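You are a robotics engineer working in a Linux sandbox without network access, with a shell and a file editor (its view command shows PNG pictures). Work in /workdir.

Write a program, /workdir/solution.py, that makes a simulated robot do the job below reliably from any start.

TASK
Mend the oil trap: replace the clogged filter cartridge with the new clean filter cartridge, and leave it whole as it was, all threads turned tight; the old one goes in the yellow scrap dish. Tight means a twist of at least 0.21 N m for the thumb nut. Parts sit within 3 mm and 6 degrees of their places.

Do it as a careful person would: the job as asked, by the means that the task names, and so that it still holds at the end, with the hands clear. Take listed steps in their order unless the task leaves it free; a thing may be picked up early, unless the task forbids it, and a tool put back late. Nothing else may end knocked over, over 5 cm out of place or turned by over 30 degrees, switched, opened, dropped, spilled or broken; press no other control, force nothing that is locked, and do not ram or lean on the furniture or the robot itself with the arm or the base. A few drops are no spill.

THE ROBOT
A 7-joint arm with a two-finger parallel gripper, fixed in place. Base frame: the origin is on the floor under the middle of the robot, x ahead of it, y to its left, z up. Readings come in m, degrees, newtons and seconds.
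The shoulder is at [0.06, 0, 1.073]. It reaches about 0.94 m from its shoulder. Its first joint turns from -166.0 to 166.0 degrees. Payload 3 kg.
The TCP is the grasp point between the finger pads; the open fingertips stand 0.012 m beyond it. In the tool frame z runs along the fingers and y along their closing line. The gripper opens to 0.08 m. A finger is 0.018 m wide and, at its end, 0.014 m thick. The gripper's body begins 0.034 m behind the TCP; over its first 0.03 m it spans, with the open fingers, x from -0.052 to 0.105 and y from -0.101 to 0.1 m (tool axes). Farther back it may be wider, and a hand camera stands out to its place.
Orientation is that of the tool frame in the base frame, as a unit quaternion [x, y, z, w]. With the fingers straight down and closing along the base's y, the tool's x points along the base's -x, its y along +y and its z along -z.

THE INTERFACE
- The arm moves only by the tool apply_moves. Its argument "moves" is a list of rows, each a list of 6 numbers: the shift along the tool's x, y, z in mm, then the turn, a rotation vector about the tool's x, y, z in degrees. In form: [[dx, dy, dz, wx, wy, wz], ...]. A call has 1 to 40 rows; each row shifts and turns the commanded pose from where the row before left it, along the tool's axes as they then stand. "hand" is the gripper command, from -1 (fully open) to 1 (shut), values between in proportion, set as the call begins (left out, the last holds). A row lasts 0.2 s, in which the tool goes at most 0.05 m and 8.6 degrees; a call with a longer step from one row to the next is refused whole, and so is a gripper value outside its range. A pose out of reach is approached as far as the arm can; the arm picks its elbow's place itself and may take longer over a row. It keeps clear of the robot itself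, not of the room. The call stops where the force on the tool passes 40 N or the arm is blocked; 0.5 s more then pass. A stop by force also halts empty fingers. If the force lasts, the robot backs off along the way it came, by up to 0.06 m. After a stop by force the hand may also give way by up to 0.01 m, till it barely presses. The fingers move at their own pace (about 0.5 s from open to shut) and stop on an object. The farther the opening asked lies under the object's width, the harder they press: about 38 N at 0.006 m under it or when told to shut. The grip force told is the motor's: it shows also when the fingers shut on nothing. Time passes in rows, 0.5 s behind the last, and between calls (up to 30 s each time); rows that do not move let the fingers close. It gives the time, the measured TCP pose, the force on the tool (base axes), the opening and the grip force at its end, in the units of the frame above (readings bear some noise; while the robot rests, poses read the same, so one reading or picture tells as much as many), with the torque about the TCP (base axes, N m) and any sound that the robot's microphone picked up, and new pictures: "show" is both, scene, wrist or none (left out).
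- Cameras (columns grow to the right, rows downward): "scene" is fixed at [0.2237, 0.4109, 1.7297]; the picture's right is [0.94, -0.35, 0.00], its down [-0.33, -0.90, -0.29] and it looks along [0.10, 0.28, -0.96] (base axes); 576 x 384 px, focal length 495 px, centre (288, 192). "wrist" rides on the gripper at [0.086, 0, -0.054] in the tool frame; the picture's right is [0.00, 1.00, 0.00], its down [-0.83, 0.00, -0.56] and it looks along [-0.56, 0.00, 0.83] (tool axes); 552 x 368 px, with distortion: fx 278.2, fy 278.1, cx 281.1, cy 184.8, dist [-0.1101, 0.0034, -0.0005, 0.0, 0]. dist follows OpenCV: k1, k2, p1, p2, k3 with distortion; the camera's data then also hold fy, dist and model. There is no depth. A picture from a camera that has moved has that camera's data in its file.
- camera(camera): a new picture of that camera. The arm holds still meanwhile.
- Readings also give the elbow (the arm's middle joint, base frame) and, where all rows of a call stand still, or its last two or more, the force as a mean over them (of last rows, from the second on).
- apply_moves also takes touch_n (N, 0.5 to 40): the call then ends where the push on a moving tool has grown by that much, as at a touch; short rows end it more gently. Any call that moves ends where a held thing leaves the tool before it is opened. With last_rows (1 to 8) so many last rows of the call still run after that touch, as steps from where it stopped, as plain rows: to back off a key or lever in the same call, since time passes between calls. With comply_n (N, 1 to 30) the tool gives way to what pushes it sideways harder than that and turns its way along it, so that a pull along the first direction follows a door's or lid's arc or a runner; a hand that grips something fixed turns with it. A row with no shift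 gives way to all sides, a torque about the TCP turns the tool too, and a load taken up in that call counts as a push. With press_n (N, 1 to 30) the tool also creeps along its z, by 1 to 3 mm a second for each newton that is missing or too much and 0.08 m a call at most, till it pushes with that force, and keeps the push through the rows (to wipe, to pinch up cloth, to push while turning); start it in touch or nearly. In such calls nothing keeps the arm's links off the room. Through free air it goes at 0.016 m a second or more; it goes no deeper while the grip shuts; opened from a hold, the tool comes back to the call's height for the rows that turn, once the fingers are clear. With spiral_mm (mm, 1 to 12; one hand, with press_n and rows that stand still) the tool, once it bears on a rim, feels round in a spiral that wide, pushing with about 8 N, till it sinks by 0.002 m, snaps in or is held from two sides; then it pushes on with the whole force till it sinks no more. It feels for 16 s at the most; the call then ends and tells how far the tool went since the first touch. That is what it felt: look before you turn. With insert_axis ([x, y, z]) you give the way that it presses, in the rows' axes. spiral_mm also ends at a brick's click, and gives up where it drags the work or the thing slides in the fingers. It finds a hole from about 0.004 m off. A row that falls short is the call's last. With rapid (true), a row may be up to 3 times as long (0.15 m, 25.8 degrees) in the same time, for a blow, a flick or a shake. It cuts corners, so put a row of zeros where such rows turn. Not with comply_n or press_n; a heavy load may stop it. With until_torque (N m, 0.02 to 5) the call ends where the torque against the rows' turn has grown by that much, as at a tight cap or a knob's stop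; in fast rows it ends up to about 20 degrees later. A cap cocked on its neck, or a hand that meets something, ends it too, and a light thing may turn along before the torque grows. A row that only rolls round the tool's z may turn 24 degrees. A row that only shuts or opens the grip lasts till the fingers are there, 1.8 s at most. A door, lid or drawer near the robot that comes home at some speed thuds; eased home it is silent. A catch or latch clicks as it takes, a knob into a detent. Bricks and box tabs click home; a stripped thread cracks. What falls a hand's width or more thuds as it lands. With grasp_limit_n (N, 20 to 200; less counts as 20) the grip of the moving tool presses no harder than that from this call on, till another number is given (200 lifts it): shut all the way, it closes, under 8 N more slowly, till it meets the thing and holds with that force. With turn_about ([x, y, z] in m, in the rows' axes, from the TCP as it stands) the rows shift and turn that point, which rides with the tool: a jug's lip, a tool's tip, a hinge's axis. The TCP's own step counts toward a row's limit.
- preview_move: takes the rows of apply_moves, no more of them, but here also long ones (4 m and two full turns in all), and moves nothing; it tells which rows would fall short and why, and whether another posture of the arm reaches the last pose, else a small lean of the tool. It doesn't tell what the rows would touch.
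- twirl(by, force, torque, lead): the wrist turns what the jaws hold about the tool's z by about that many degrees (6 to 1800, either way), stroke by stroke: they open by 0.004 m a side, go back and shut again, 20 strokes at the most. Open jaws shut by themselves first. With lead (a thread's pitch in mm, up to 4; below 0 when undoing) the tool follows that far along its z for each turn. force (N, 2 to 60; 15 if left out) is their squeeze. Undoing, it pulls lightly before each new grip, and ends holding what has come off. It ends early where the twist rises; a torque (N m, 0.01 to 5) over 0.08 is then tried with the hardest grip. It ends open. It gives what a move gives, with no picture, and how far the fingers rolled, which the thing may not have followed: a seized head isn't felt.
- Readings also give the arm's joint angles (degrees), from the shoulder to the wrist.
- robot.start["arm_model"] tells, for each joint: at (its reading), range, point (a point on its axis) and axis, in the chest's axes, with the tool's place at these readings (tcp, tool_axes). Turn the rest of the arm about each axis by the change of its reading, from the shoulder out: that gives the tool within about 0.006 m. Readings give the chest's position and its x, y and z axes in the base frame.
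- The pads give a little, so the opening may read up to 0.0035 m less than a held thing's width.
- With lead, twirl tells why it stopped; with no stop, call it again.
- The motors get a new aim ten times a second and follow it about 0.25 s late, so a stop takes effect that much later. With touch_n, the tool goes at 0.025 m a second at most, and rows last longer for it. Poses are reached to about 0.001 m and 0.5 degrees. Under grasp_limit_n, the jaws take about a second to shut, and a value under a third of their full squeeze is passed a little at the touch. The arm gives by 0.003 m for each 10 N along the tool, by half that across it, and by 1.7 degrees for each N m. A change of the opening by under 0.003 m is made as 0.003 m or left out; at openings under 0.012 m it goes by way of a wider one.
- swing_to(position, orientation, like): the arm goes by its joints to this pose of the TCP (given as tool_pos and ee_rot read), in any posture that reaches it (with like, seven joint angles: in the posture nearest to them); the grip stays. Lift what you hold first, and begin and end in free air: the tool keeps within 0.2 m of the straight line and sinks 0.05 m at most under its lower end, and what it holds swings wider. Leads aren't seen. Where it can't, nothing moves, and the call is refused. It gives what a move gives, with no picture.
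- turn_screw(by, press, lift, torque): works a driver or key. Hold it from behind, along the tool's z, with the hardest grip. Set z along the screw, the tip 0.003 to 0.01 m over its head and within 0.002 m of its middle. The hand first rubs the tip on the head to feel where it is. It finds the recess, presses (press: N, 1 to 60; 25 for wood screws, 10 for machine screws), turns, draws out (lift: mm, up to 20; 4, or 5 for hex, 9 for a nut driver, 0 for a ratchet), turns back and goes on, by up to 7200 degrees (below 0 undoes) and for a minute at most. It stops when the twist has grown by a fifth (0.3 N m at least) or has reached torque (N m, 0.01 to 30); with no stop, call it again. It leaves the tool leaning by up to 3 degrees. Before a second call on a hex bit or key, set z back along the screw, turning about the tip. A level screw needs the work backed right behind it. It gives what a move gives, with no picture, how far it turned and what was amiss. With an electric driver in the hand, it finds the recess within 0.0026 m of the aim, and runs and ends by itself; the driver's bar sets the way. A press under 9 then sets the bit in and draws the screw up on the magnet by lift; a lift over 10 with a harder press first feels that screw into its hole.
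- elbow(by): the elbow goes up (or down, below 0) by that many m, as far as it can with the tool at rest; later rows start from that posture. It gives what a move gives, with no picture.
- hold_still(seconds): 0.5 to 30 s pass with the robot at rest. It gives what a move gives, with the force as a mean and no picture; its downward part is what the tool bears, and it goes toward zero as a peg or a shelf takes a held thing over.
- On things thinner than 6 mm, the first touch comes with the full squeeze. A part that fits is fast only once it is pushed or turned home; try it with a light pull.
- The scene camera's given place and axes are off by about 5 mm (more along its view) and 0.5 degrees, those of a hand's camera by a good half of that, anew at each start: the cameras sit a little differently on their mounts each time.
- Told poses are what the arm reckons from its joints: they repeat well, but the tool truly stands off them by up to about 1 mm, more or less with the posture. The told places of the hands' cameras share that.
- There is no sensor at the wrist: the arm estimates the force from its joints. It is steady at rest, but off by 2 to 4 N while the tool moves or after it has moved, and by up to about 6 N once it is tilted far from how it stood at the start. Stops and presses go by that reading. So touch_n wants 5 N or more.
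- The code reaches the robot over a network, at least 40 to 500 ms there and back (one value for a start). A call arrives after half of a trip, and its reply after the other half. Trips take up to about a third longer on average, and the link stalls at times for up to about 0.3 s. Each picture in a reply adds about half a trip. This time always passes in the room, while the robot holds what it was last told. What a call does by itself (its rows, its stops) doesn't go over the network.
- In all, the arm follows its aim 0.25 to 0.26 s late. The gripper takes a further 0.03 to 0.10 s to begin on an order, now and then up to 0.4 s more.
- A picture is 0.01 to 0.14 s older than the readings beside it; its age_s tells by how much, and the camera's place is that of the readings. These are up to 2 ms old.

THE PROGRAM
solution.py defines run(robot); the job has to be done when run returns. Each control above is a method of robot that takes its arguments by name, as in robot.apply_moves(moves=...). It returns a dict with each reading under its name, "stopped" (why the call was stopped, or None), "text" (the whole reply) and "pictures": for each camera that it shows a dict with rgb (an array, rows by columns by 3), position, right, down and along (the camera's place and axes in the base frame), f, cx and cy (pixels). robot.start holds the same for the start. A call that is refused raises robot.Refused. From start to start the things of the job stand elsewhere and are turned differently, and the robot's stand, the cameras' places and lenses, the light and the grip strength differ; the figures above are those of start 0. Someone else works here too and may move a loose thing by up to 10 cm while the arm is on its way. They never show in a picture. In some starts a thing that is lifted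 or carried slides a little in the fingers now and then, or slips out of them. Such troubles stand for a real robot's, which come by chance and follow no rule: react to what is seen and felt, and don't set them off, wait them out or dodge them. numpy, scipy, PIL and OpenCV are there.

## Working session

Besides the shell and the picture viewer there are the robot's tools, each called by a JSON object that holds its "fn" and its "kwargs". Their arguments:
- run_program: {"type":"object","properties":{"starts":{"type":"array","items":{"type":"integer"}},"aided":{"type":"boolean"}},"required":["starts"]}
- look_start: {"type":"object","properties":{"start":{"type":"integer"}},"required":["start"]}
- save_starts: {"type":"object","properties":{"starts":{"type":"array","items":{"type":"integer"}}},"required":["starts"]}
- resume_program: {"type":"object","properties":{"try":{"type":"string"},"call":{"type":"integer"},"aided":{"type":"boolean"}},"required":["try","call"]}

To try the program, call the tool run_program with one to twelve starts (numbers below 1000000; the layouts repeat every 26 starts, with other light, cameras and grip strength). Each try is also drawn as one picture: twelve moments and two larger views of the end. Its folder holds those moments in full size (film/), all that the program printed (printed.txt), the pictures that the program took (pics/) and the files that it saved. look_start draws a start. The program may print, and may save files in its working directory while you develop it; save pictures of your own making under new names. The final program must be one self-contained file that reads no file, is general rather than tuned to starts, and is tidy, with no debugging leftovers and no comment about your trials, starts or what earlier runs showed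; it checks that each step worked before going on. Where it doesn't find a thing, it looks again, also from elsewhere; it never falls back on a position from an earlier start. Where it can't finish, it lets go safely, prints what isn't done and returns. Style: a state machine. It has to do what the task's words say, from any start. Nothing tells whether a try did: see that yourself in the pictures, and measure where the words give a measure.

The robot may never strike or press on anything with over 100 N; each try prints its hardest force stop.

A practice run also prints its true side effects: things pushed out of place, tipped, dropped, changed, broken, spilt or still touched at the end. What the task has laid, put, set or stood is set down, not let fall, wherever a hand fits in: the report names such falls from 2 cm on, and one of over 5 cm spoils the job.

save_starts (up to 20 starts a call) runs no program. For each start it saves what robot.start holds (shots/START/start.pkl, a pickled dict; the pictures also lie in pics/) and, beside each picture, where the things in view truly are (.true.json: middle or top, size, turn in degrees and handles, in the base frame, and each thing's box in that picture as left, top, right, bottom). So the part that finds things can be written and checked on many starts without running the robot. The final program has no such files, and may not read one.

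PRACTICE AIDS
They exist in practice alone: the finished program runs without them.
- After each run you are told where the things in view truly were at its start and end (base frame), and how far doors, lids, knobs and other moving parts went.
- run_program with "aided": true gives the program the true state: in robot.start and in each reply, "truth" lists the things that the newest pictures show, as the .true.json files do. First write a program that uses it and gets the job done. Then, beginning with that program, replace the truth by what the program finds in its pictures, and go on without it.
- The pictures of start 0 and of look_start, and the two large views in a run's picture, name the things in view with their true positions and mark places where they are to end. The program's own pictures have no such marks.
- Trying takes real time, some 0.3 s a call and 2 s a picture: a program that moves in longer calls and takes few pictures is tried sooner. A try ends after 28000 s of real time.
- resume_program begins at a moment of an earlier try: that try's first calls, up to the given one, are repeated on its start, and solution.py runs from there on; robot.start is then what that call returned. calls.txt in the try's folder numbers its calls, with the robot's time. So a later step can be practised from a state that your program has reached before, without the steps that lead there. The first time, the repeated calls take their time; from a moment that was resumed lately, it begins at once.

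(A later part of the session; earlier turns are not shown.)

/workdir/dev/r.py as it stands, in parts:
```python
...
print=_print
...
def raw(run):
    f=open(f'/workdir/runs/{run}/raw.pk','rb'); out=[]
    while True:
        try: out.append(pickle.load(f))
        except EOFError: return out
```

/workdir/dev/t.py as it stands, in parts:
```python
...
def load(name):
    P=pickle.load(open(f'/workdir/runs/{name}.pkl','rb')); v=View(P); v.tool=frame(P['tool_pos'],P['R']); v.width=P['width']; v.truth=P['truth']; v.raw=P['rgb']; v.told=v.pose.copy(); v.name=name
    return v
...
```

{"fn": "run_program", "kwargs": {"starts": [18,27,29,31,34,39,42,69,45,46,47,49], "aided": true}}

```text
start 18: the program ran to its end; ended at 803 s after 410 calls; force stops 0; side effects: none; picture: runs/033_start18/film.png
truly, at the start (base frame, m): oil trap base middle [0.241, 0.7, 0.787], turned -29.0 degrees; clean filter cartridge middle [0.485, 0.679, 0.753], turned -95.0 degrees; trap bowl middle [0.241, 0.7, 0.788], turned -29.0 degrees; clamp bar middle [0.241, 0.7, 0.827], turned -29.0 degrees; thumb nut middle [0.192, 0.728, 0.84], turned -29.0 degrees; thumb nut middle [0.29, 0.673, 0.84], turned -29.0 degrees; clogged filter cartridge middle [0.241, 0.7, 0.78], turned -29.0 degrees; yellow scrap dish top [0.069, 0.846, 0.732], turned -2.0 degrees
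truly, at the end (base frame, m): oil trap base middle [0.24, 0.701, 0.787], turned -29.0 degrees; clean filter cartridge middle [0.24, 0.701, 0.78], turned -86.0 degrees; trap bowl middle [0.24, 0.701, 0.788], turned -25.0 degrees; clamp bar middle [0.241, 0.701, 0.827], turned -29.0 degrees; thumb nut middle [0.191, 0.728, 0.84], turned 51.0 degrees; thumb nut middle [0.289, 0.674, 0.841], turned -150.0 degrees; clogged filter cartridge middle [0.069, 0.816, 0.757], turned 85.0 degrees; yellow scrap dish top [0.069, 0.846, 0.732], turned -2.0 degrees; parts board middle [0.256, 0.76, 0.727], turned -2.0 degrees; scrap dish middle [0.069, 0.846, 0.74], turned -2.0 degrees
Trying to fit the bowl: the arm did not get where it was sent (stopped in row 5: the held thing left the tool; the commanded pose is now the measured one).
The oil trap is mended, and the clogged cartridge is in the scrap dish.
calls 410 sim 803s real 1274s cpu 37s

start 27: the program ran to its end; ended at 740 s after 384 calls; force stops 0; side effects: none; picture: runs/033_start27/film.png
truly, at the start (base frame, m): oil trap base middle [0.685, 0.271, 0.787], turned -97.0 degrees; clean filter cartridge middle [0.577, 0.132, 0.753], turned 123.0 degrees; trap bowl middle [0.685, 0.271, 0.788], turned -97.0 degrees; clamp bar middle [0.685, 0.271, 0.827], turned -97.0 degrees; thumb nut middle [0.692, 0.326, 0.84], turned -97.0 degrees; thumb nut middle [0.678, 0.215, 0.84], turned -97.0 degrees; clogged filter cartridge middle [0.685, 0.271, 0.78], turned -97.0 degrees; yellow scrap dish top [0.683, 0.445, 0.732], turned -88.0 degrees; parts board middle [0.608, 0.253, 0.727], turned -88.0 degrees
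truly, at the end (base frame, m): oil trap base middle [0.686, 0.271, 0.787], turned -98.0 degrees; clean filter cartridge middle [0.686, 0.271, 0.78], turned -167.0 degrees; trap bowl middle [0.687, 0.271, 0.788], turned -22.0 degrees; clamp bar middle [0.686, 0.271, 0.827], turned -98.0 degrees; thumb nut middle [0.694, 0.327, 0.84], turned 147.0 degrees; thumb nut middle [0.678, 0.216, 0.84], turned 100.0 degrees; clogged filter cartridge middle [0.684, 0.444, 0.757], turned -86.0 degrees; yellow scrap dish top [0.684, 0.445, 0.732], turned -88.0 degrees; parts board middle [0.609, 0.253, 0.727], turned -88.0 degrees; scrap dish middle [0.684, 0.445, 0.74], turned -88.0 degrees; oil trap leaflet middle [0.913, 0.213, 0.853], turned -86.0 degrees; yellow toner plug middle [0.642, -0.084, 0.726], turned 90.0 degrees
Trying to fit the bowl: the fingers have missed the bowl.
The oil trap is mended, and the clogged cartridge is in the scrap dish.
calls 384 sim 740s real 1193s cpu 44s

start 29: the program ran to its end; ended at 381 s after 199 calls; force stops 0; side effects: none; picture: runs/033_start29/film.png
truly, at the start (base frame, m): oil trap base middle [0.285, 0.557, 0.787], turned -1.0 degrees; clean filter cartridge middle [0.468, 0.573, 0.753], turned 62.0 degrees; trap bowl middle [0.285, 0.557, 0.788], turned -1.0 degrees; clamp bar middle [0.285, 0.557, 0.827], turned -1.0 degrees; thumb nut middle [0.229, 0.558, 0.84], turned -1.0 degrees; thumb nut middle [0.341, 0.556, 0.84], turned -1.0 degrees; clogged filter cartridge middle [0.285, 0.557, 0.78], turned -1.0 degrees; yellow scrap dish top [0.18, 0.689, 0.732], turned 2.0 degrees; purple face towel middle [-0.076, 0.7, 0.743], its own corners [[-0.154, 0.628, 0.728], [0.003, 0.622, 0.739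], [-0.005, 0.764, 0.753], [-0.132, 0.716, 0.763]], 29% lying open; white towel dish middle [-0.075, 0.7, 0.74], turned 0.0 degrees; scrap dish middle [0.18, 0.689, 0.74], turned 2.0 degrees
truly, at the end (base frame, m): oil trap base middle [0.286, 0.556, 0.787], turned -1.0 degrees; clean filter cartridge middle [0.286, 0.556, 0.78], turned 106.0 degrees; trap bowl middle [0.285, 0.556, 0.788], turned 8.0 degrees; clamp bar middle [0.291, 0.434, 0.726], turned -1.0 degrees; thumb nut middle [0.595, 0.507, 0.735], turned -25.0 degrees; thumb nut middle [0.295, 0.737, 0.735], turned 86.0 degrees; clogged filter cartridge middle [0.181, 0.689, 0.757], turned 11.0 degrees; yellow scrap dish top [0.18, 0.69, 0.732], turned 2.0 degrees; parts board middle [0.372, 0.615, 0.727], turned 2.0 degrees; scrap dish middle [0.18, 0.69, 0.74], turned 2.0 degrees
Trying to fit the clamp bar: something is in the way of the hand.
Trying to fit the clamp bar: the hand cannot get at the clamp bar.
Trying to fit the clamp bar: the hand cannot get at the clamp bar.
Trying to fit the clamp bar: the hand cannot get at the clamp bar.
Trying to fit the clamp bar: the hand cannot get at the clamp bar.
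Not done: fit the clamp bar; screw on the thumb nuts; tighten the thumb nuts; put the trap back; check the work.
calls 199 sim 381s real 616s cpu 38s

start 31: the program ran to its end; ended at 914 s after 410 calls; force stops 0; side effects: none; picture: runs/033_start31/film.png
truly, at the start (base frame, m): oil trap base middle [0.513, 0.654, 0.787], turned -20.0 degrees; clean filter cartridge middle [0.561, 0.538, 0.753], turned -23.0 degrees; trap bowl middle [0.513, 0.654, 0.788], turned -20.0 degrees; clamp bar middle [0.513, 0.654, 0.827], turned -20.0 degrees; thumb nut middle [0.461, 0.674, 0.84], turned -20.0 degrees; thumb nut middle [0.566, 0.635, 0.84], turned -20.0 degrees; clogged filter cartridge middle [0.513, 0.654, 0.78], turned -20.0 degrees; yellow scrap dish top [0.261, 0.699, 0.732], turned -4.0 degrees
truly, at the end (base frame, m): oil trap base middle [0.513, 0.654, 0.787], turned -20.0 degrees; clean filter cartridge middle [0.513, 0.655, 0.78], turned -47.0 degrees; trap bowl middle [0.514, 0.654, 0.788], turned -10.0 degrees; clamp bar middle [0.513, 0.655, 0.827], turned -20.0 degrees; thumb nut middle [0.461, 0.674, 0.84], turned 173.0 degrees; thumb nut middle [0.566, 0.635, 0.84], turned 174.0 degrees; clogged filter cartridge middle [0.263, 0.698, 0.757], turned -9.0 degrees; yellow scrap dish top [0.262, 0.699, 0.732], turned -4.0 degrees; parts board middle [0.445, 0.606, 0.727], turned -4.0 degrees; scrap dish middle [0.262, 0.699, 0.74], turned -4.0 degrees; yellow toner plug middle [0.734, 0.642, 0.726], turned -180.0 degrees; oil trap leaflet middle [0.331, 0.929, 0.853], turned 5.0 degrees; yellow toner plug middle [0.756, 0.702, 0.726], turned 180.0 degrees; purple toner plug middle [0.777, 0.642, 0.726], turned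 -180.0 degrees
Trying to take off the thumb nuts: the second thumb nut has slipped out of the fingers.
The oil trap is mended, and the clogged cartridge is in the scrap dish.
calls 410 sim 912s real 1342s cpu 39s

start 34: the program ran to its end; ended at 754 s after 386 calls; force stops 0; side effects: none; picture: runs/033_start34/film.png
truly, at the start (base frame, m): oil trap base middle [0.288, 0.678, 0.787], turned -50.0 degrees; clean filter cartridge middle [0.177, 0.634, 0.753], turned -81.0 degrees; trap bowl middle [0.288, 0.678, 0.788], turned -50.0 degrees; clamp bar middle [0.288, 0.678, 0.827], turned -50.0 degrees; thumb nut middle [0.252, 0.721, 0.84], turned -50.0 degrees; thumb nut middle [0.324, 0.634, 0.84], turned -50.0 degrees; clogged filter cartridge middle [0.288, 0.678, 0.78], turned -50.0 degrees; yellow scrap dish top [0.094, 0.747, 0.732], turned 129.0 degrees; parts board middle [0.195, 0.667, 0.727], turned -47.0 degrees
truly, at the end (base frame, m): oil trap base middle [0.287, 0.674, 0.787], turned -51.0 degrees; clean filter cartridge middle [0.287, 0.674, 0.78], turned -8.0 degrees; trap bowl middle [0.288, 0.674, 0.788], turned -2.0 degrees; clamp bar middle [0.287, 0.675, 0.827], turned -51.0 degrees; thumb nut middle [0.252, 0.718, 0.84], turned -162.0 degrees; thumb nut middle [0.323, 0.631, 0.84], turned -72.0 degrees; clogged filter cartridge middle [0.094, 0.747, 0.757], turned -35.0 degrees; yellow scrap dish top [0.094, 0.747, 0.732], turned 129.0 degrees; parts board middle [0.195, 0.667, 0.727], turned -47.0 degrees; scrap dish middle [0.094, 0.747, 0.74], turned 129.0 degrees; yellow toner plug middle [0.443, 0.465, 0.726], turned 135.0 degrees; oil trap leaflet middle [0.402, 0.86, 0.853], turned -46.0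 degrees; yellow toner plug middle [0.5, 0.492, 0.726], turned 135.0 degrees; purple toner plug middle [0.473, 0.435, 0.726], turned 135.0 degrees; purple toner plug middle [0.531, 0.462, 0.726], turned 135.0 degrees; red toner plug middle [0.503, 0.405, 0.726], turned 135.0 degrees
The oil trap is mended, and the clogged cartridge is in the scrap dish.
calls 386 sim 753s real 1208s cpu 46s

start 39: the program ran to its end; ended at 717 s after 386 calls; force stops 0; side effects: none; picture: runs/033_start39/film.png
truly, at the start (base frame, m): oil trap base middle [0.456, 0.605, 0.787], turned -7.0 degrees; clean filter cartridge middle [0.607, 0.562, 0.753], turned 125.0 degrees; trap bowl middle [0.456, 0.605, 0.788], turned -7.0 degrees; clamp bar middle [0.456, 0.605, 0.827], turned -7.0 degrees; thumb nut middle [0.4, 0.613, 0.84], turned -7.0 degrees; thumb nut middle [0.512, 0.598, 0.84], turned -7.0 degrees; clogged filter cartridge middle [0.456, 0.605, 0.78], turned -7.0 degrees; yellow scrap dish top [0.251, 0.696, 0.732], turned -4.0 degrees; purple face towel middle [-0.026, 0.7, 0.743], its own corners [[-0.104, 0.628, 0.728], [0.053, 0.622, 0.739], [0.045, 0.764, 0.753], [-0.082, 0.716, 0.763]], 29% lying open; white towel dish middle [-0.025, 0.7, 0.74], turned 0.0 degrees
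truly, at the end (base frame, m): oil trap base middle [0.456, 0.604, 0.787], turned -7.0 degrees; clean filter cartridge middle [0.456, 0.604, 0.78], turned 156.0 degrees; trap bowl middle [0.456, 0.604, 0.788], turned 12.0 degrees; clamp bar middle [0.457, 0.604, 0.827], turned -7.0 degrees; thumb nut middle [0.401, 0.611, 0.84], turned 124.0 degrees; thumb nut middle [0.512, 0.597, 0.84], turned 130.0 degrees; clogged filter cartridge middle [0.25, 0.695, 0.757], turned 10.0 degrees; yellow scrap dish top [0.251, 0.696, 0.732], turned -4.0 degrees; parts board middle [0.434, 0.602, 0.727], turned -4.0 degrees; scrap dish middle [0.251, 0.696, 0.74], turned -4.0 degrees; oil trap leaflet middle [0.398, 0.921, 0.853], turned 3.0 degrees; yellow toner plug middle [0.734, 0.642, 0.726], turned -180.0 degrees
Trying to fit the clamp bar: the arm did not get where it was sent (stopped in row 6: the held thing left the tool; the commanded pose is now the measured one).
The oil trap is mended, and the clogged cartridge is in the scrap dish.
calls 386 sim 717s real 1149s cpu 39s

start 42: the program ran to its end; ended at 669 s after 367 calls; force stops 0; side effects: none; picture: runs/033_start42/film.png
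truly, at the start (base frame, m): oil trap base middle [0.271, 0.58, 0.787], turned 6.0 degrees; clean filter cartridge middle [0.487, 0.657, 0.753], turned -83.0 degrees; trap bowl middle [0.271, 0.58, 0.788], turned 6.0 degrees; clamp bar middle [0.271, 0.58, 0.827], turned 6.0 degrees; thumb nut middle [0.216, 0.574, 0.84], turned 6.0 degrees; thumb nut middle [0.327, 0.586, 0.84], turned 6.0 degrees; clogged filter cartridge middle [0.271, 0.58, 0.78], turned 6.0 degrees; yellow scrap dish top [0.129, 0.736, 0.732], turned -1.0 degrees; scrap dish middle [0.129, 0.736, 0.74], turned -1.0 degrees; purple face towel middle [-0.126, 0.75, 0.743], its own corners [[-0.204, 0.678, 0.728], [-0.047, 0.672, 0.739], [-0.055, 0.814, 0.753], [-0.182, 0.766, 0.763]], 29% lying open
truly, at the end (base frame, m): oil trap base middle [0.272, 0.583, 0.787], turned 5.0 degrees; clean filter cartridge middle [0.272, 0.583, 0.78], turned -141.0 degrees; trap bowl middle [0.271, 0.583, 0.788], turned 35.0 degrees; clamp bar middle [0.272, 0.583, 0.827], turned 4.0 degrees; thumb nut middle [0.216, 0.579, 0.84], turned 131.0 degrees; thumb nut middle [0.327, 0.588, 0.841], turned -16.0 degrees; clogged filter cartridge middle [0.129, 0.737, 0.757], turned 21.0 degrees; yellow scrap dish top [0.13, 0.736, 0.732], turned -1.0 degrees; parts board middle [0.318, 0.653, 0.727], turned -1.0 degrees; scrap dish middle [0.13, 0.736, 0.74], turned -1.0 degrees
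The oil trap is mended, and the clogged cartridge is in the scrap dish.
calls 367 sim 669s real 1119s cpu 35s

start 69: the program ran to its end; ended at 90 s after 53 calls; force stops 0; side effects: none; picture: runs/033_start69/film.png
truly, at the start (base frame, m): oil trap base middle [0.339, 0.714, 0.787], turned 27.0 degrees; clean filter cartridge middle [0.589, 0.585, 0.753], turned 166.0 degrees; trap bowl middle [0.339, 0.714, 0.788], turned 27.0 degrees; clamp bar middle [0.339, 0.714, 0.827], turned 27.0 degrees; thumb nut middle [0.289, 0.688, 0.84], turned 27.0 degrees; thumb nut middle [0.389, 0.739, 0.84], turned 27.0 degrees; clogged filter cartridge middle [0.339, 0.714, 0.78], turned 27.0 degrees; yellow scrap dish top [0.145, 0.722, 0.732], turned 4.0 degrees; purple face towel middle [-0.076, 0.75, 0.743], its own corners [[-0.154, 0.678, 0.728], [0.003, 0.672, 0.739], [-0.005, 0.814, 0.753], [-0.132, 0.766, 0.763]], 29% lying open; white towel dish middle [-0.075, 0.75, 0.74], turned 0.0 degrees
truly, at the end (base frame, m): oil trap base middle [0.339, 0.714, 0.787], turned 27.0 degrees; clean filter cartridge middle [0.589, 0.585, 0.753], turned 166.0 degrees; trap bowl middle [0.339, 0.714, 0.788], turned 27.0 degrees; clamp bar middle [0.339, 0.714, 0.827], turned 27.0 degrees; thumb nut middle [0.289, 0.688, 0.84], turned 27.0 degrees; thumb nut middle [0.389, 0.739, 0.84], turned 27.0 degrees; clogged filter cartridge middle [0.339, 0.714, 0.78], turned 27.0 degrees; yellow scrap dish top [0.145, 0.722, 0.732], turned 4.0 degrees
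Trying to find the things: the arm did not get where it was sent (out of reach).
Trying to measure the trap: the arm did not get where it was sent (out of reach).
Trying to measure the trap: the arm did not get where it was sent (out of reach).
Trying to measure the trap: the arm did not get where it was sent (out of reach).
Trying to measure the trap: the arm did not get where it was sent (out of reach).
Trying to measure the trap: the arm did not get where it was sent (out of reach).
Not done: measure the trap; stand the clean cartridge within reach; bring the trap within reach; take off the thumb nuts; take off the clamp bar; take off the bowl; put the clogged cartridge in the scrap dish; fit the clean cartridge; fit the bowl; fit the clamp bar; screw on the thumb nuts; tighten the thumb nuts; put the trap back; check the work.
calls 53 sim 89s real 89s cpu 13s

start 45: the program ran to its end; ended at 891 s after 408 calls; force stops 0; side effects: none; picture: runs/033_start45/film.png
truly, at the start (base frame, m): oil trap base middle [0.354, 0.68, 0.787], turned 37.0 degrees; clean filter cartridge middle [0.538, 0.716, 0.753], turned -4.0 degrees; trap bowl middle [0.354, 0.68, 0.788], turned 37.0 degrees; clamp bar middle [0.354, 0.68, 0.827], turned 37.0 degrees; thumb nut middle [0.309, 0.646, 0.84], turned 37.0 degrees; thumb nut middle [0.398, 0.713, 0.84], turned 37.0 degrees; clogged filter cartridge middle [0.354, 0.68, 0.78], turned 37.0 degrees; yellow scrap dish top [0.163, 0.798, 0.732], turned -4.0 degrees
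truly, at the end (base frame, m): oil trap base middle [0.36, 0.678, 0.787], turned 40.0 degrees; clean filter cartridge middle [0.36, 0.678, 0.78], turned -94.0 degrees; trap bowl middle [0.361, 0.678, 0.788], turned 109.0 degrees; clamp bar middle [0.36, 0.678, 0.827], turned 40.0 degrees; thumb nut middle [0.317, 0.642, 0.84], turned -9.0 degrees; thumb nut middle [0.403, 0.714, 0.841], turned -92.0 degrees; clogged filter cartridge middle [0.162, 0.787, 0.757], turned 26.0 degrees; yellow scrap dish top [0.163, 0.799, 0.732], turned -4.0 degrees; parts board middle [0.347, 0.705, 0.727], turned -4.0 degrees; scrap dish middle [0.163, 0.799, 0.74], turned -4.0 degrees; oil trap leaflet middle [0.317, 1.002, 0.853], turned 4.0 degrees
Trying to stand the clean cartridge within reach: the clean cartridge does not come to rest at its place.
Trying to take off the clamp bar: the arm did not get where it was sent (stopped in row 5: the held thing left the tool; the commanded pose is now the measured one).
The oil trap is mended, and the clogged cartridge is in the scrap dish.
calls 408 sim 890s real 1368s cpu 48s

start 46: the program ran to its end; ended at 595 s after 303 calls; force stops 0; side effects: none; picture: runs/033_start46/film.png
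truly, at the start (base frame, m): oil trap base middle [0.457, 0.666, 0.787], turned 14.0 degrees; clean filter cartridge middle [0.555, 0.537, 0.753], turned 138.0 degrees; trap bowl middle [0.457, 0.666, 0.788], turned 14.0 degrees; clamp bar middle [0.457, 0.666, 0.827], turned 14.0 degrees; thumb nut middle [0.403, 0.652, 0.84], turned 14.0 degrees; thumb nut middle [0.512, 0.679, 0.84], turned 14.0 degrees; clogged filter cartridge middle [0.457, 0.666, 0.78], turned 14.0 degrees; yellow scrap dish top [0.229, 0.599, 0.732], turned -146.0 degrees; scrap dish middle [0.229, 0.599, 0.74], turned -146.0 degrees
truly, at the end (base frame, m): oil trap base middle [0.439, 0.636, 0.787], turned 13.0 degrees; clean filter cartridge middle [0.439, 0.636, 0.78], turned -161.0 degrees; trap bowl middle [0.44, 0.636, 0.788], turned 64.0 degrees; clamp bar middle [0.439, 0.636, 0.827], turned 13.0 degrees; thumb nut middle [0.37, 0.709, 0.735], turned -5.0 degrees; thumb nut middle [0.494, 0.649, 0.841], turned -83.0 degrees; clogged filter cartridge middle [0.229, 0.602, 0.757], turned 29.0 degrees; yellow scrap dish top [0.229, 0.599, 0.732], turned -146.0 degrees; parts board middle [0.31, 0.605, 0.727], turned 0.0 degrees; scrap dish middle [0.229, 0.599, 0.74], turned -146.0 degrees; oil trap leaflet middle [0.233, 0.936, 0.853], turned 17.0 degrees; yellow toner plug middle [0.634, 0.642, 0.726], turned -180.0 degrees
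Trying to screw on the thumb nuts: the hand cannot get at the first thumb nut.
Trying to screw on the thumb nuts: the hand cannot get at the first thumb nut.
Trying to screw on the thumb nuts: the hand cannot get at the first thumb nut.
Trying to screw on the thumb nuts: the hand cannot get at the first thumb nut.
Trying to screw on the thumb nuts: the hand cannot get at the first thumb nut.
Not done: screw on the thumb nuts; tighten the thumb nuts; put the trap back; check the work.
calls 303 sim 595s real 924s cpu 40s

start 47: the program ran to its end; ended at 886 s after 390 calls; force stops 0; side effects: none; picture: runs/033_start47/film.png
truly, at the start (base frame, m): oil trap base middle [0.403, 0.566, 0.787], turned 14.0 degrees; clean filter cartridge middle [0.279, 0.454, 0.753], turned 54.0 degrees; trap bowl middle [0.403, 0.566, 0.788], turned 14.0 degrees; clamp bar middle [0.403, 0.566, 0.827], turned 14.0 degrees; thumb nut middle [0.349, 0.552, 0.84], turned 14.0 degrees; thumb nut middle [0.457, 0.579, 0.84], turned 14.0 degrees; clogged filter cartridge middle [0.403, 0.566, 0.78], turned 14.0 degrees; yellow scrap dish top [0.145, 0.456, 0.732], turned -16.0 degrees; scrap dish middle [0.145, 0.456, 0.74], turned -16.0 degrees; parts board middle [0.276, 0.502, 0.727], turned 4.0 degrees
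truly, at the end (base frame, m): oil trap base middle [0.403, 0.566, 0.787], turned 15.0 degrees; clean filter cartridge middle [0.403, 0.566, 0.78], turned -1.0 degrees; trap bowl middle [0.402, 0.566, 0.788], turned 7.0 degrees; clamp bar middle [0.403, 0.566, 0.827], turned 15.0 degrees; thumb nut middle [0.349, 0.551, 0.84], turned -113.0 degrees; thumb nut middle [0.457, 0.58, 0.84], turned 115.0 degrees; clogged filter cartridge middle [0.147, 0.455, 0.757], turned 34.0 degrees; yellow scrap dish top [0.145, 0.456, 0.732], turned -16.0 degrees; parts board middle [0.276, 0.502, 0.727], turned 4.0 degrees; scrap dish middle [0.145, 0.456, 0.74], turned -16.0 degrees; yellow toner plug middle [0.584, 0.542, 0.726], turned -180.0 degrees; yellow toner plug middle [0.606, 0.602, 0.726], turned 180.0 degrees; purple toner plug middle [0.627, 0.542, 0.726], turned -180.0 degrees; purple toner plug middle [0.648, 0.602, 0.726], turned 180.0 degrees; oil trap leaflet middle [0.15, 0.803, 0.853], turned 4.0 degrees; red toner plug middle [0.669, 0.542, 0.726], turned -180.0 degrees
Trying to fit the bowl: the fingers have missed the bowl.
The oil trap is mended, and the clogged cartridge is in the scrap dish.
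calls 390 sim 884s real 1300s cpu 42s

start 49: the program ran to its end; ended at 762 s after 385 calls; force stops 0; side effects: none; picture: runs/033_start49/film.png
truly, at the start (base frame, m): oil trap base middle [0.379, 0.703, 0.787], turned -3.0 degrees; clean filter cartridge middle [0.477, 0.56, 0.753], turned -130.0 degrees; trap bowl middle [0.379, 0.703, 0.788], turned -3.0 degrees; clamp bar middle [0.379, 0.703, 0.827], turned -3.0 degrees; thumb nut middle [0.323, 0.706, 0.84], turned -3.0 degrees; thumb nut middle [0.435, 0.7, 0.84], turned -3.0 degrees; clogged filter cartridge middle [0.379, 0.703, 0.78], turned -3.0 degrees; yellow scrap dish top [0.186, 0.7, 0.732], turned -1.0 degrees; purple face towel middle [-0.076, 0.7, 0.743], its own corners [[-0.154, 0.628, 0.728], [0.003, 0.622, 0.739], [-0.005, 0.764, 0.753], [-0.132, 0.716, 0.763]], 29% lying open; white towel dish middle [-0.075, 0.7, 0.74], turned 0.0 degrees; scrap dish middle [0.186, 0.7, 0.74], turned -1.0 degrees
truly, at the end (base frame, m): oil trap base middle [0.378, 0.702, 0.787], turned -3.0 degrees; clean filter cartridge middle [0.378, 0.702, 0.78], turned -87.0 degrees; trap bowl middle [0.378, 0.703, 0.788], turned 27.0 degrees; clamp bar middle [0.378, 0.703, 0.827], turned -3.0 degrees; thumb nut middle [0.322, 0.706, 0.84], turned 48.0 degrees; thumb nut middle [0.434, 0.699, 0.84], turned -121.0 degrees; clogged filter cartridge middle [0.19, 0.701, 0.757], turned 11.0 degrees; yellow scrap dish top [0.186, 0.701, 0.732], turned -1.0 degrees; parts board middle [0.375, 0.617, 0.727], turned -1.0 degrees; scrap dish middle [0.186, 0.701, 0.74], turned -1.0 degrees; oil trap leaflet middle [0.283, 0.924, 0.853], turned -7.0 degrees; yellow toner plug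 middle [0.684, 0.642, 0.726], turned -180.0 degrees
The oil trap is mended, and the clogged cartridge is in the scrap dish.
calls 385 sim 761s real 1213s cpu 37s
```

```bash
cd /workdir && head -c 4500 runs/033_start69/log.txt | cut -c1-260; python3 - <<'E'
exec(open('/workdir/dev/r.py').read())
for n,name,kw,o in raw('033_start69'):
    if 'joint angles' in o and n<22: print(n,name,o['joint angles'],o['elbow'])
import json
print(json.load(open('runs/033_start69/pics/000_scene.json'))['position'])
E
```

```text
[0 0] ===== SURVEY
[1 1]   . hold_ 0  {'seconds': 0.5} -> [-166.6  505.6 1016.3] F [0.0, 0.1, 0.0] w 0.0801 []
[2 1] spot oil trap 0.00 [0.61, 0.3] at None (1.5s)
[2 1] spot scrap dish 0.00 [0.0] at None (0.3s)
[2 1] spot clean cartridge 0.00 [0.56] at None (1.2s)
[3 8]   . apply 18 [ 195.9  -23.9  -56.7    0.     0.  -139. ] {} -> [-192.8  423.  1035.4] F [-1.5, -0.3, -0.7] w 0.0801 ["out of reach, approached as far as the arm can: row 7 (row 7: the arm would meet the robot's body; short by 0.013 m and 7.0 degrees)"]
[4 9]   . apply 18 [144.   46.3 -37.9   0.    0.3 -91.9] {} -> [-193.3  422.1 1035.2] F [-1.4, -0.1, -1.0] w 0.0801 ["out of reach, approached as far as the arm can: row 1 (row 1: the arm would meet the robot's body; short by 0.009 m and 5.0 degrees)"]
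[4 9] PRINT Trying to find the things: the arm did not get where it was sent (out of reach).
[4 9] ===== RECOVER
[5 10]   . apply 2 [0. 0. 0. 0. 0. 0.] {'touch_n': 22} -> [-193.2  422.2 1035.2] F [-1.3, -0.1, -1.0] w 0.0801 []
[6 14]   . swing 0  {'position': [0.26, 0.48, 1.07], 'orientation': [-0.56, 0.83, 0.0, 0.0], 'like': [67.47, -8.0, 0.0, 128.0, 0.0, 60.0, -0.0]} -> [ 260.   479.6 1072.3] F [0.2, -1.0, -2.5] w 0.0801 []
[7 15]   . apply 2 [0. 0. 0. 0. 0. 0.] {'touch_n': 22} -> [ 259.6  479.8 1072.4] F [0.2, -1.0, -2.5] w 0.0801 []
[7 15] ===== SURVEY
[8 16]   . hold_ 0  {'seconds': 0.5} -> [ 259.6  479.8 1072.4] F [0.2, -1.0, -2.6] w 0.0801 []
[9 16] spot oil trap 0.00 [0.3] at None (1.6s)
[9 16] spot scrap dish 0.00 [0.0] at None (0.2s)
[9 16] spot clean cartridge 0.00 [0.51] at None (1.1s)
[10 22]   . apply 7 [122.2 193.7  -0.3   0.2   0.3 -25.1] {} -> [  43.   398.9 1073.4] F [-1.3, 0.8, -0.6] w 0.0801 []
[11 22] spot oil trap 0.00 [0.3] at None (1.6s)
[11 22] spot scrap dish 0.00 [0.0] at None (0.3s)
[11 22] spot clean cartridge 0.61 [0.61] err [-825.7 -431.6  -14.1] tilt 90.0/0 (1.1s)
[12 28]   . apply 10 [  14.  -327.2    0.5   -0.1    0.    50. ] {} -> [ 356.2  271.3 1072.9] F [-0.8, -0.4, -0.4] w 0.0801 []
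[13 28]   . apply 1 [ 1.7 -0.5 -0.1 -0.  -0.3  0.3] {} -> [ 355.4  269.5 1073. ] F [-0.1, -0.2, -2.2] w 0.0801 []
[14 28] spot oil trap 0.00 [0.24] at None (2.1s)
[14 28] spot scrap dish 0.00 [0.0] at None (0.3s)
[14 28] ===== CALIBRATE
[15 32]   . apply 1 [0. 0. 0. 0. 0. 0.] {'hand': -1, 'grasp_limit_n': 200} -> [ 355.4  269.6 1073.1] F [-0.2, -0.3, -2.2] w 0.0801 []
[16 33]   . apply 2 [0. 0. 0. 0. 0. 0.] {'touch_n': 22} -> [ 355.4  269.6 1073.1] F [-0.3, -0.3, -2.1] w 0.0801 []
[17 34]   . swing 0  {'position': [0.26, 0.48, 1.07], 'orientation': [-0.56, 0.83, 0.0, 0.0], 'like': [67.47, -8.0, 0.0, 128.0, 0.0, 60.0, -0.0]} -> [ 258.9  480.7 1073.1] F [0.5, 0.2, -1.8] w 0.0801 []
[18 38]   . apply 16 [ 459.3 -225.5   62.7    0.1    0.    64.3] {} -> [ 112.1  184.8 1033.6] F [-0.7, 2.1, -1.2] w 0.0801 ["out of reach, approached as far as the arm can: row 10 (row 10: the arm would meet the robot's body; short by 0.007 m and 1.0 degrees)"
[19 39]   . apply 22 [ 140.7 -152.4   23.     0.2    0.2   24.8] {} -> [ 112.3  184.8 1033.8] F [-0.7, 2.0, -1.4] w 0.0801 ["out of reach, approached as far as the arm can: row 1 (row 1: the arm would meet the robot's body; short by 0.01 m and 1.0 degrees)"]
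[19 39] PRINT Trying to measure the trap: the arm did not get where it was sent (out of reach).
[19 39] ===== RECOVER
[20 40]   . apply 2 [0. 0. 0. 0. 0. 0.] {'touch_n': 22} -> [ 112.3  184.8 1033.7] F [-0.7, 1.9, -1.4] w 0.0801 []
[21 43]   . swing 0  {'position': [0.26, 0.48, 1.07], 'orientation': [-0.56, 0.83, 0.0, 0.0], 'like': [67.47, -8.0, 0.0, 128.0, 0.0, 60.0, -0.0]} -> [ 259.8  480.1 1072.6] F [-1.3, -0.1, -0.7] w 0.0801 []
[22 44]   . apply 2 [0. 0. 0. 0. 0. 0.] {'touch_n': 22} -> [ 259.5  479.9 1072.8] F [-1.2, 0.1, -0.7] w 0.0801 []
[22 44] ===== CALIBRATE
[23 45]   . apply 1 [0. 0. 0. 0. 0. 0.] {'hand': -1, 'grasp_limit_n': 200} -> [ 259.5  479.9 1072.8] F [-1.2, 0.1, -0.7] w 0.0801 []
[24 46]   . apply 2 [0. 0. 0. 0. 0. 0.] {'touch_n': 22} -> [ 259.5  479.9 1072.8] F [-1.3, 0.1, -0.6] w 0.0801 []
[25 47]   . swing 0  {'position': [0.26, 0.48, 1.07], 'orientation': [-0.56, 0.83, 0.0, -0.0], 'like': [67.47, -8.0, 0.0, 128.0, 0.0, 60.0, -0.0]} -> [ 259.5  479.9 1072.8] F [-1.2, 0.0, -0.7] w 0.0801 []
[26 50]   . apply 16 [ 459.1 -225.5   61.1    0.5    0.    64.1] {} -> [ 111.9  183.7 1034. ] F [1.4, 0.3, -0.3] w 0.0801 ["out of reach, approached as far as the arm can: row 10 (row 10: the arm would meet the robot's body; short by 0.006 m and 
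1 hold_still [125.0, 4.5, -11.0, 121.5, 1.1, 54.1, 113.3] [0.0121, 0.0961, 1.382]
3 apply_moves [160.5, -9.0, -38.7, 132.3, -7.1, 54.8, 78.9] [0.064, 0.0529, 1.3951]
4 apply_moves [160.5, -9.1, -38.6, 132.4, -7.2, 54.8, 78.6] [0.064, 0.0529, 1.3951]
5 apply_moves [160.5, -9.1, -38.6, 132.4, -7.2, 54.8, 78.6] [0.064, 0.0529, 1.3951]
6 swing_to [69.8, -4.8, -2.5, 124.0, 0.1, 60.6, -0.1] [0.083, 0.0511, 1.395]
7 apply_moves [69.9, -4.8, -2.5, 124.0, 0.1, 60.6, 0.0] [0.082, 0.0507, 1.395]
8 hold_still [69.9, -4.8, -2.5, 124.0, 0.1, 60.6, 0.0] [0.0829, 0.0508, 1.395]
10 apply_moves [78.0, -26.8, 13.5, 144.8, 6.6, 61.5, -5.6] [0.0259, -0.0649, 1.391]
12 apply_moves [50.5, -25.8, -7.5, 144.4, -3.7, 61.4, 2.8] [0.028, -0.0559, 1.3931]
13 apply_moves [50.3, -26.4, -7.4, 145.1, -3.8, 60.9, 3.3] [0.025, -0.0591, 1.3919]
15 apply_moves [50.3, -26.4, -7.4, 145.0, -3.8, 60.9, 3.2] [0.025, -0.0591, 1.3919]
16 apply_moves [50.3, -26.4, -7.4, 145.0, -3.8, 60.9, 3.2] [0.025, -0.0591, 1.3919]
17 swing_to [61.7, -4.7, 5.7, 123.7, 0.6, 60.9, -0.5] [0.079, 0.0532, 1.395]
18 apply_moves [32.5, -91.0, 36.2, 173.8, 36.6, 95.6, 8.0] [-0.2341, -0.129, 1.134]
19 apply_moves [32.4, -90.8, 36.2, 173.8, 36.5, 95.5, 8.0] [-0.2339, -0.1289, 1.135]
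20 apply_moves [32.4, -90.8, 36.2, 173.8, 36.5, 95.5, 8.0] [-0.2339, -0.1289, 1.135]
21 swing_to [62.7, -4.8, 4.5, 124.0, 0.8, 60.5, -0.7] [0.0799, 0.0519, 1.3952]
[0.6401, 0.3379, 1.6251]
```

```bash
cd /workdir && grep -n "=====" runs/033_start29/log.txt | tail -12 | head -4; W=230 dev/lg 033_start29 176 199 all | head -50
```

```text
170:[150 287] ===== FIT_CLEAN
196:[169 316] ===== FIT_BOWL
219:[185 342] ===== FIT_BAR
227:[190 352] ===== RECOVER
[176 331] . apply 12 [ 22.4 151.7 -140.2 0.2 -0. -35.8] {} -> [285.4 555.3 916.9] F [-1.7, 0.2, -0.5] w 0.0559
[177 331] see_held bowl True [] err [ 0.2 -0.4 -0.2] tilt 0.3/1 tool-err [0.4 0.2 0.2] local [-0.4 0.1 49.1]
[177 331] spot oil trap 1.17 [1.17] err [-0.2 -0.2 -0.5] dyaw -0.6
[178 332] . apply 1 [ 0.2 -0.3 0. -0.1 -0.1 -0.1] {} -> [286.8 555.9 916.7] F [0.1, -1.4, -0.1] w 0.0559
[179 336] . apply 21 [-0.2 0.6 95.4 0. 0.1 -0.1] {'touch_n': 11} -> [286.1 555.8 820.6] F [-0.4, -0.5, 0.0] w 0.0559
[180 336] see_held bowl True [] err [ 0.8 -0.9 -0.5] tilt 0.2/0 tool-err [1.2 0.3 0.5] local [-0.4 0.1 49.1]
[180 336] spot oil trap 1.17 [1.17] err [-0.7 -0.7 -0.5] dyaw -0.5
[181 337] . apply 1 [-0. 0.9 -0. 0. 0.1 -0.1] {} -> [286.1 555.9 820.7] F [-0.3, -0.5, 0.0] w 0.0559
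[182 340] . apply 11 [ 0. 0.6 25.8 0. 0.1 -0.1] {'touch_n': 7} -> [285.7 555.3 804.2] F [-0.8, 0.1, 0.0] w 0.0559 ["stopped in row 9: the force on the tool changed by as much as was asked; the commanded pose now lies on the row's 
[182 340] lower bowl above 0.1 err [ 0.4 -0.4 0.1] tilt 0.2/0 tool-err [ 0.6 0.1 -0.1] local [-0.4 0.1 49.1]
[183 340] . apply 1 [0. 0. 0. 0. 0. 0.] {'hand': -0.92, gl: 200} -> [285.7 555.2 804.1] F [-0.9, 0.1, -0.1] w 0.077
[184 342] . apply 6 [ -0.2 -0.1 -75.9 0. 0. 0. ] {} -> [285.5 555.2 880. ] F [-0.4, 0.5, -1.0] w 0.077
[185 342] spot oil trap 1.18 [1.18] err [-0.3 -0.5 -0.5] dyaw -0.5
[185 342] see_seated bowl True [1.55] err [ 0.7 -0.5 0. ]
[185 342] let_go bowl err [ 0.7 -0.5 0. ]
[185 342] ===== FIT_BAR
[186 343] . apply 1 [0. 0. 0. 0. 0. 0.] {'hand': 0.0, gl: 200} -> [285.5 555.2 879.9] F [-0.4, 0.5, -1.0] w 0.04
[187 345] . apply 5 [ -7.7 170.6 -0.1 -0.1 0.1 -36.7] {} -> [212.8 397.2 879.6] F [-1.7, -0.3, 0.1] w 0.04
[188 345] spot clamp bar 1.01 [1.01] err [-0.1 -0.8 -0. ] dyaw 0.2
[189 346] . apply 1 [ 0.5 -0.1 0. -0.1 -0.1 -0.1] {} -> [212.8 397.2 879.6] F [-1.4, -0.3, 0.3] w 0.04
[190 352] !! TRUE clamp bar at rest [77.1 36.8 0. -0. ] [0.291, 0.434, 0.726] 0 -1.0
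[190 352] . apply 31 [ 0.3 0.1 146.2 -0.1 -0.2 -0.1] {'touch_n': 11} -> [213.8 397.6 744. ] F [-0.4, 0.2, 1.5] w 0.04 ["stopped in row 30: the force on the tool changed by as much as was asked; the commanded pose now lies on the r
[190 352] PRINT Trying to fit the clamp bar: something is in the way of the hand.
[190 352] ===== RECOVER
[191 359] . apply 29 [ -0.3 0. -136. 0. 0. 0. ] {'touch_n': 22} -> [214.2 396.9 881. ] F [-1.0, 0.0, -0.1] w 0.04
[191 359] ===== FIT_BAR
[192 360] . apply 1 [0. 0. 0. 0. 0. 0.] {'hand': 0.0, gl: 200} -> [214.2 397. 881. ] F [-1.1, 0.0, -0.2] w 0.04
[193 360] . apply 1 [-0.1 0. 0.5 -0. 0.1 -0.2] {} -> [214.2 397. 881. ] F [-1.1, 0.0, -0.2] w 0.04
[194 360] spot clamp bar 1.05 [0.23, 0.08, 1.05] err [-0.1 -0.2 0. ] dyaw 0.1
[194 360] PRINT Trying to fit the clamp bar: the hand cannot get at the clamp bar.
[194 360] ===== RECOVER
[195 362] . apply 2 [0. 0. 0. 0. 0. 0.] {'touch_n': 22} -> [214.2 397. 881. ] F [-1.1, 0.0, -0.3] w 0.04
[195 362] ===== FIT_BAR
[195 362] PRINT Trying to fit the clamp bar: the hand cannot get at the clamp bar.
[195 362] ===== RECOVER
[196 366] . apply 2 [0. 0. 0. 0. 0. 0.] {'touch_n': 22} -> [214.2 397. 881. ] F [-1.1, 0.0, -0.2] w 0.04
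[196 366] ===== FIT_BAR
[196 366] PRINT Trying to fit the clamp bar: the hand cannot get at the clamp bar.
[196 366] ===== RECOVER
[197 370] . apply 2 [0. 0. 0. 0. 0. 0.] {'touch_n': 22} -> [214.2 397. 881. ] F [-1.1, 0.0, -0.2] w 0.04
[197 370] ===== FIT_BAR
[197 370] PRINT Trying to fit the clamp bar: the hand cannot get at the clamp bar.
[197 370] ===== GIVE_UP
[198 375] . apply 1 [0. 0. 0. 0. 0. 0.] {'hand': -0.05, gl: 200} -> [214.2 397. 881. ] F [-1.3, 0.0, 0.3] w 0.0429
[199 381] . apply 27 [ -0.3 -0. -129. -0. 0. 0. ] {'touch_n': 22} -> [ 213.5 397.2 1010.7] F [-0.2, 1.3, -0.2] w 0.0429
[199 381] PRINT Not done: fit the clamp bar; screw on the nuts; tighten the thumb nuts; put the trap back; check the work.
[199 381] PRINT calls 199 sim 381s real 616s cpu 38s
```

```bash
cd /workdir && python3 -c "
from PIL import Image
import glob
fs=['runs/033_start69/pics/000_scene.png', sorted(glob.glob('runs/033_start29/pics/*_wrist.png'))[-1], sorted(glob.glob('runs/033_start46/pics/*_wrist.png'))[-1], sorted(glob.glob('runs/033_start46/film/*'))[-1]]
print(fs)
W=Image.new('RGB',(1152,768))
for i,f in enumerate(fs): W.paste(Image.open(f).convert('RGB'),((i%2)*576,(i//2)*384))
W.save('/tmp/a.png')"; grep -n "TRUE\|PRINT\|=====" runs/033_start46/log.txt | cut -c1-150 | tail -22 | head -12; cat dev/r.py
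```

```text
['runs/033_start69/pics/000_scene.png', 'runs/033_start29/pics/229_wrist.png', 'runs/033_start46/pics/337_wrist.png', 'runs/033_start46/film/11_595s.png']
173:[158 321] ===== SCRAP_CLOGGED
192:[172 350] ===== FIT_CLEAN
218:[191 384] ===== FIT_BOWL
241:[207 413] ===== FIT_BAR
265:[224 443] ===== FIT_NUTS
334:[292 566] !! TRUE first thumb nut at rest [70.   5.  -0.5  0. ] [0.37, 0.709, 0.735] 0 -5.0
337:[293 566] PRINT Trying to screw on the thumb nuts: the hand cannot get at the first thumb nut.
338:[293 566] ===== RECOVER
340:[294 574] ===== FIT_NUTS
342:[295 576] PRINT Trying to screw on the thumb nuts: the hand cannot get at the first thumb nut.
343:[295 576] ===== RECOVER
345:[296 578] ===== FIT_NUTS
"offline replay: J,v = at('020_start3', 18)"
import sys,os,subprocess; sys.path.insert(0,'/workdir/dev')
import pickle,glob,json,time,numpy as np,cv2
src=''.join(open(f).read() for f in sorted(glob.glob('/workdir/src/*.py')))+open('/workdir/dev/hooks.py').read()
exec(compile(src,'prog','exec'),globals())
print=_print
np.set_printoptions(precision=2,suppress=True,linewidth=200)
class FakeRobot:
    start=dict(tool_pos=[0,0,1],ee_rot=[0,1,0,0],width=0.08); start['joint angles']=[0]*7
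    class Refused(Exception): pass
def at(run,n):
    d=f'/workdir/runs/{run}'; s=pickle.load(open(f'{d}/v_{n:03d}.pkl','rb')); J=Dev.job=Job(FakeRobot()); restore(J,s,d); Dev.truth=s['truth']
    vs=views(run); f=sorted(glob.glob(f'{d}/pics/*.json'),key=lambda f:int(os.path.basename(f).split('_')[0]))[vs.index(n)-len(vs)]
    P=json.load(open(f)); P['rgb']=cv2.imread(f[:-4]+'png')[:,:,::-1]
    v=View(P); v.raw=P['rgb']; v.told=v.pose.copy(); v.pose=v.pose@J.eyes.corrections[s['camera']]; v.truth=s['truth']
    return J,v
def views(run): return sorted(int(os.path.basename(f)[2:-4]) for f in glob.glob(f'/workdir/runs/{run}/v_*.pkl'))
def true_pose(thing):
    ts=[t for t in Dev.truth if t['name']==TRUE[thing.name]]
    if not ts: return None
    t=min(ts,key=lambda t:length(thing.middle-t.get('centre',t.get('top'))))
    return upright(*(np.array(t['centre'])-thing.shape.middle),t['yaw'])
def draw(sightings,x,scale=3,im=None):
    v=sightings[0].view
    if im is None: im=cv2.resize(v.raw[:,:,::-1].copy(),None,fx=scale,fy=scale,interpolation=cv2.INTER_CUBIC)
    for s in sightings:
        m=s.misfit(x); px=s.view.pixels(carry(s.placed(x),s.points))
        for p,e,t in zip(px,m,s.trust):
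            cv2.circle(im,tuple(int(round(c*16)) for c in (p+0.5)*scale-0.5),16,(0,255,0) if abs(e)<0.7 and t>0.4 else (0,255,255) if abs(e)<1.5 and t>0.2 else (0,0,255),-1,cv2.LINE_AA,4)
    return im
def overlay(v,shape,pose,bl=(),scale=3,im=None):
    I=inverse(v.pose); s=Sighting(v,shape,lambda x:I@pose,[(a,I@b) for a,b in bl]); s.measure(0,2)
    return draw([s],0,scale,im=im)
def cut(im,v,p,r=70,scale=3):
    c=np.clip(v.project(np.array(p)),r,[v.rgb.shape[1]-r,v.rgb.shape[0]-r]).astype(int)
    return im[(c[1]-r)*scale:(c[1]+r)*scale,(c[0]-r)*scale:(c[0]+r)*scale]
def sheet(ims,cols,out='/tmp/a.png'):
    H=max(i.shape[0] for i in ims);W=max(i.shape[1] for i in ims)
    ims=[np.pad(i,((0,H-i.shape[0]),(0,W-i.shape[1]),(0,0))) for i in ims]
    while len(ims)%cols: ims.append(ims[0]*0)
    cv2.imwrite(out,np.vstack([np.hstack(ims[i:i+cols]) for i in range(0,len(ims),cols)]))
def raw(run):
    f=open(f'/workdir/runs/{run}/raw.pk','rb'); out=[]
    while True:
        try: out.append(pickle.load(f))
        except EOFError: return out
```

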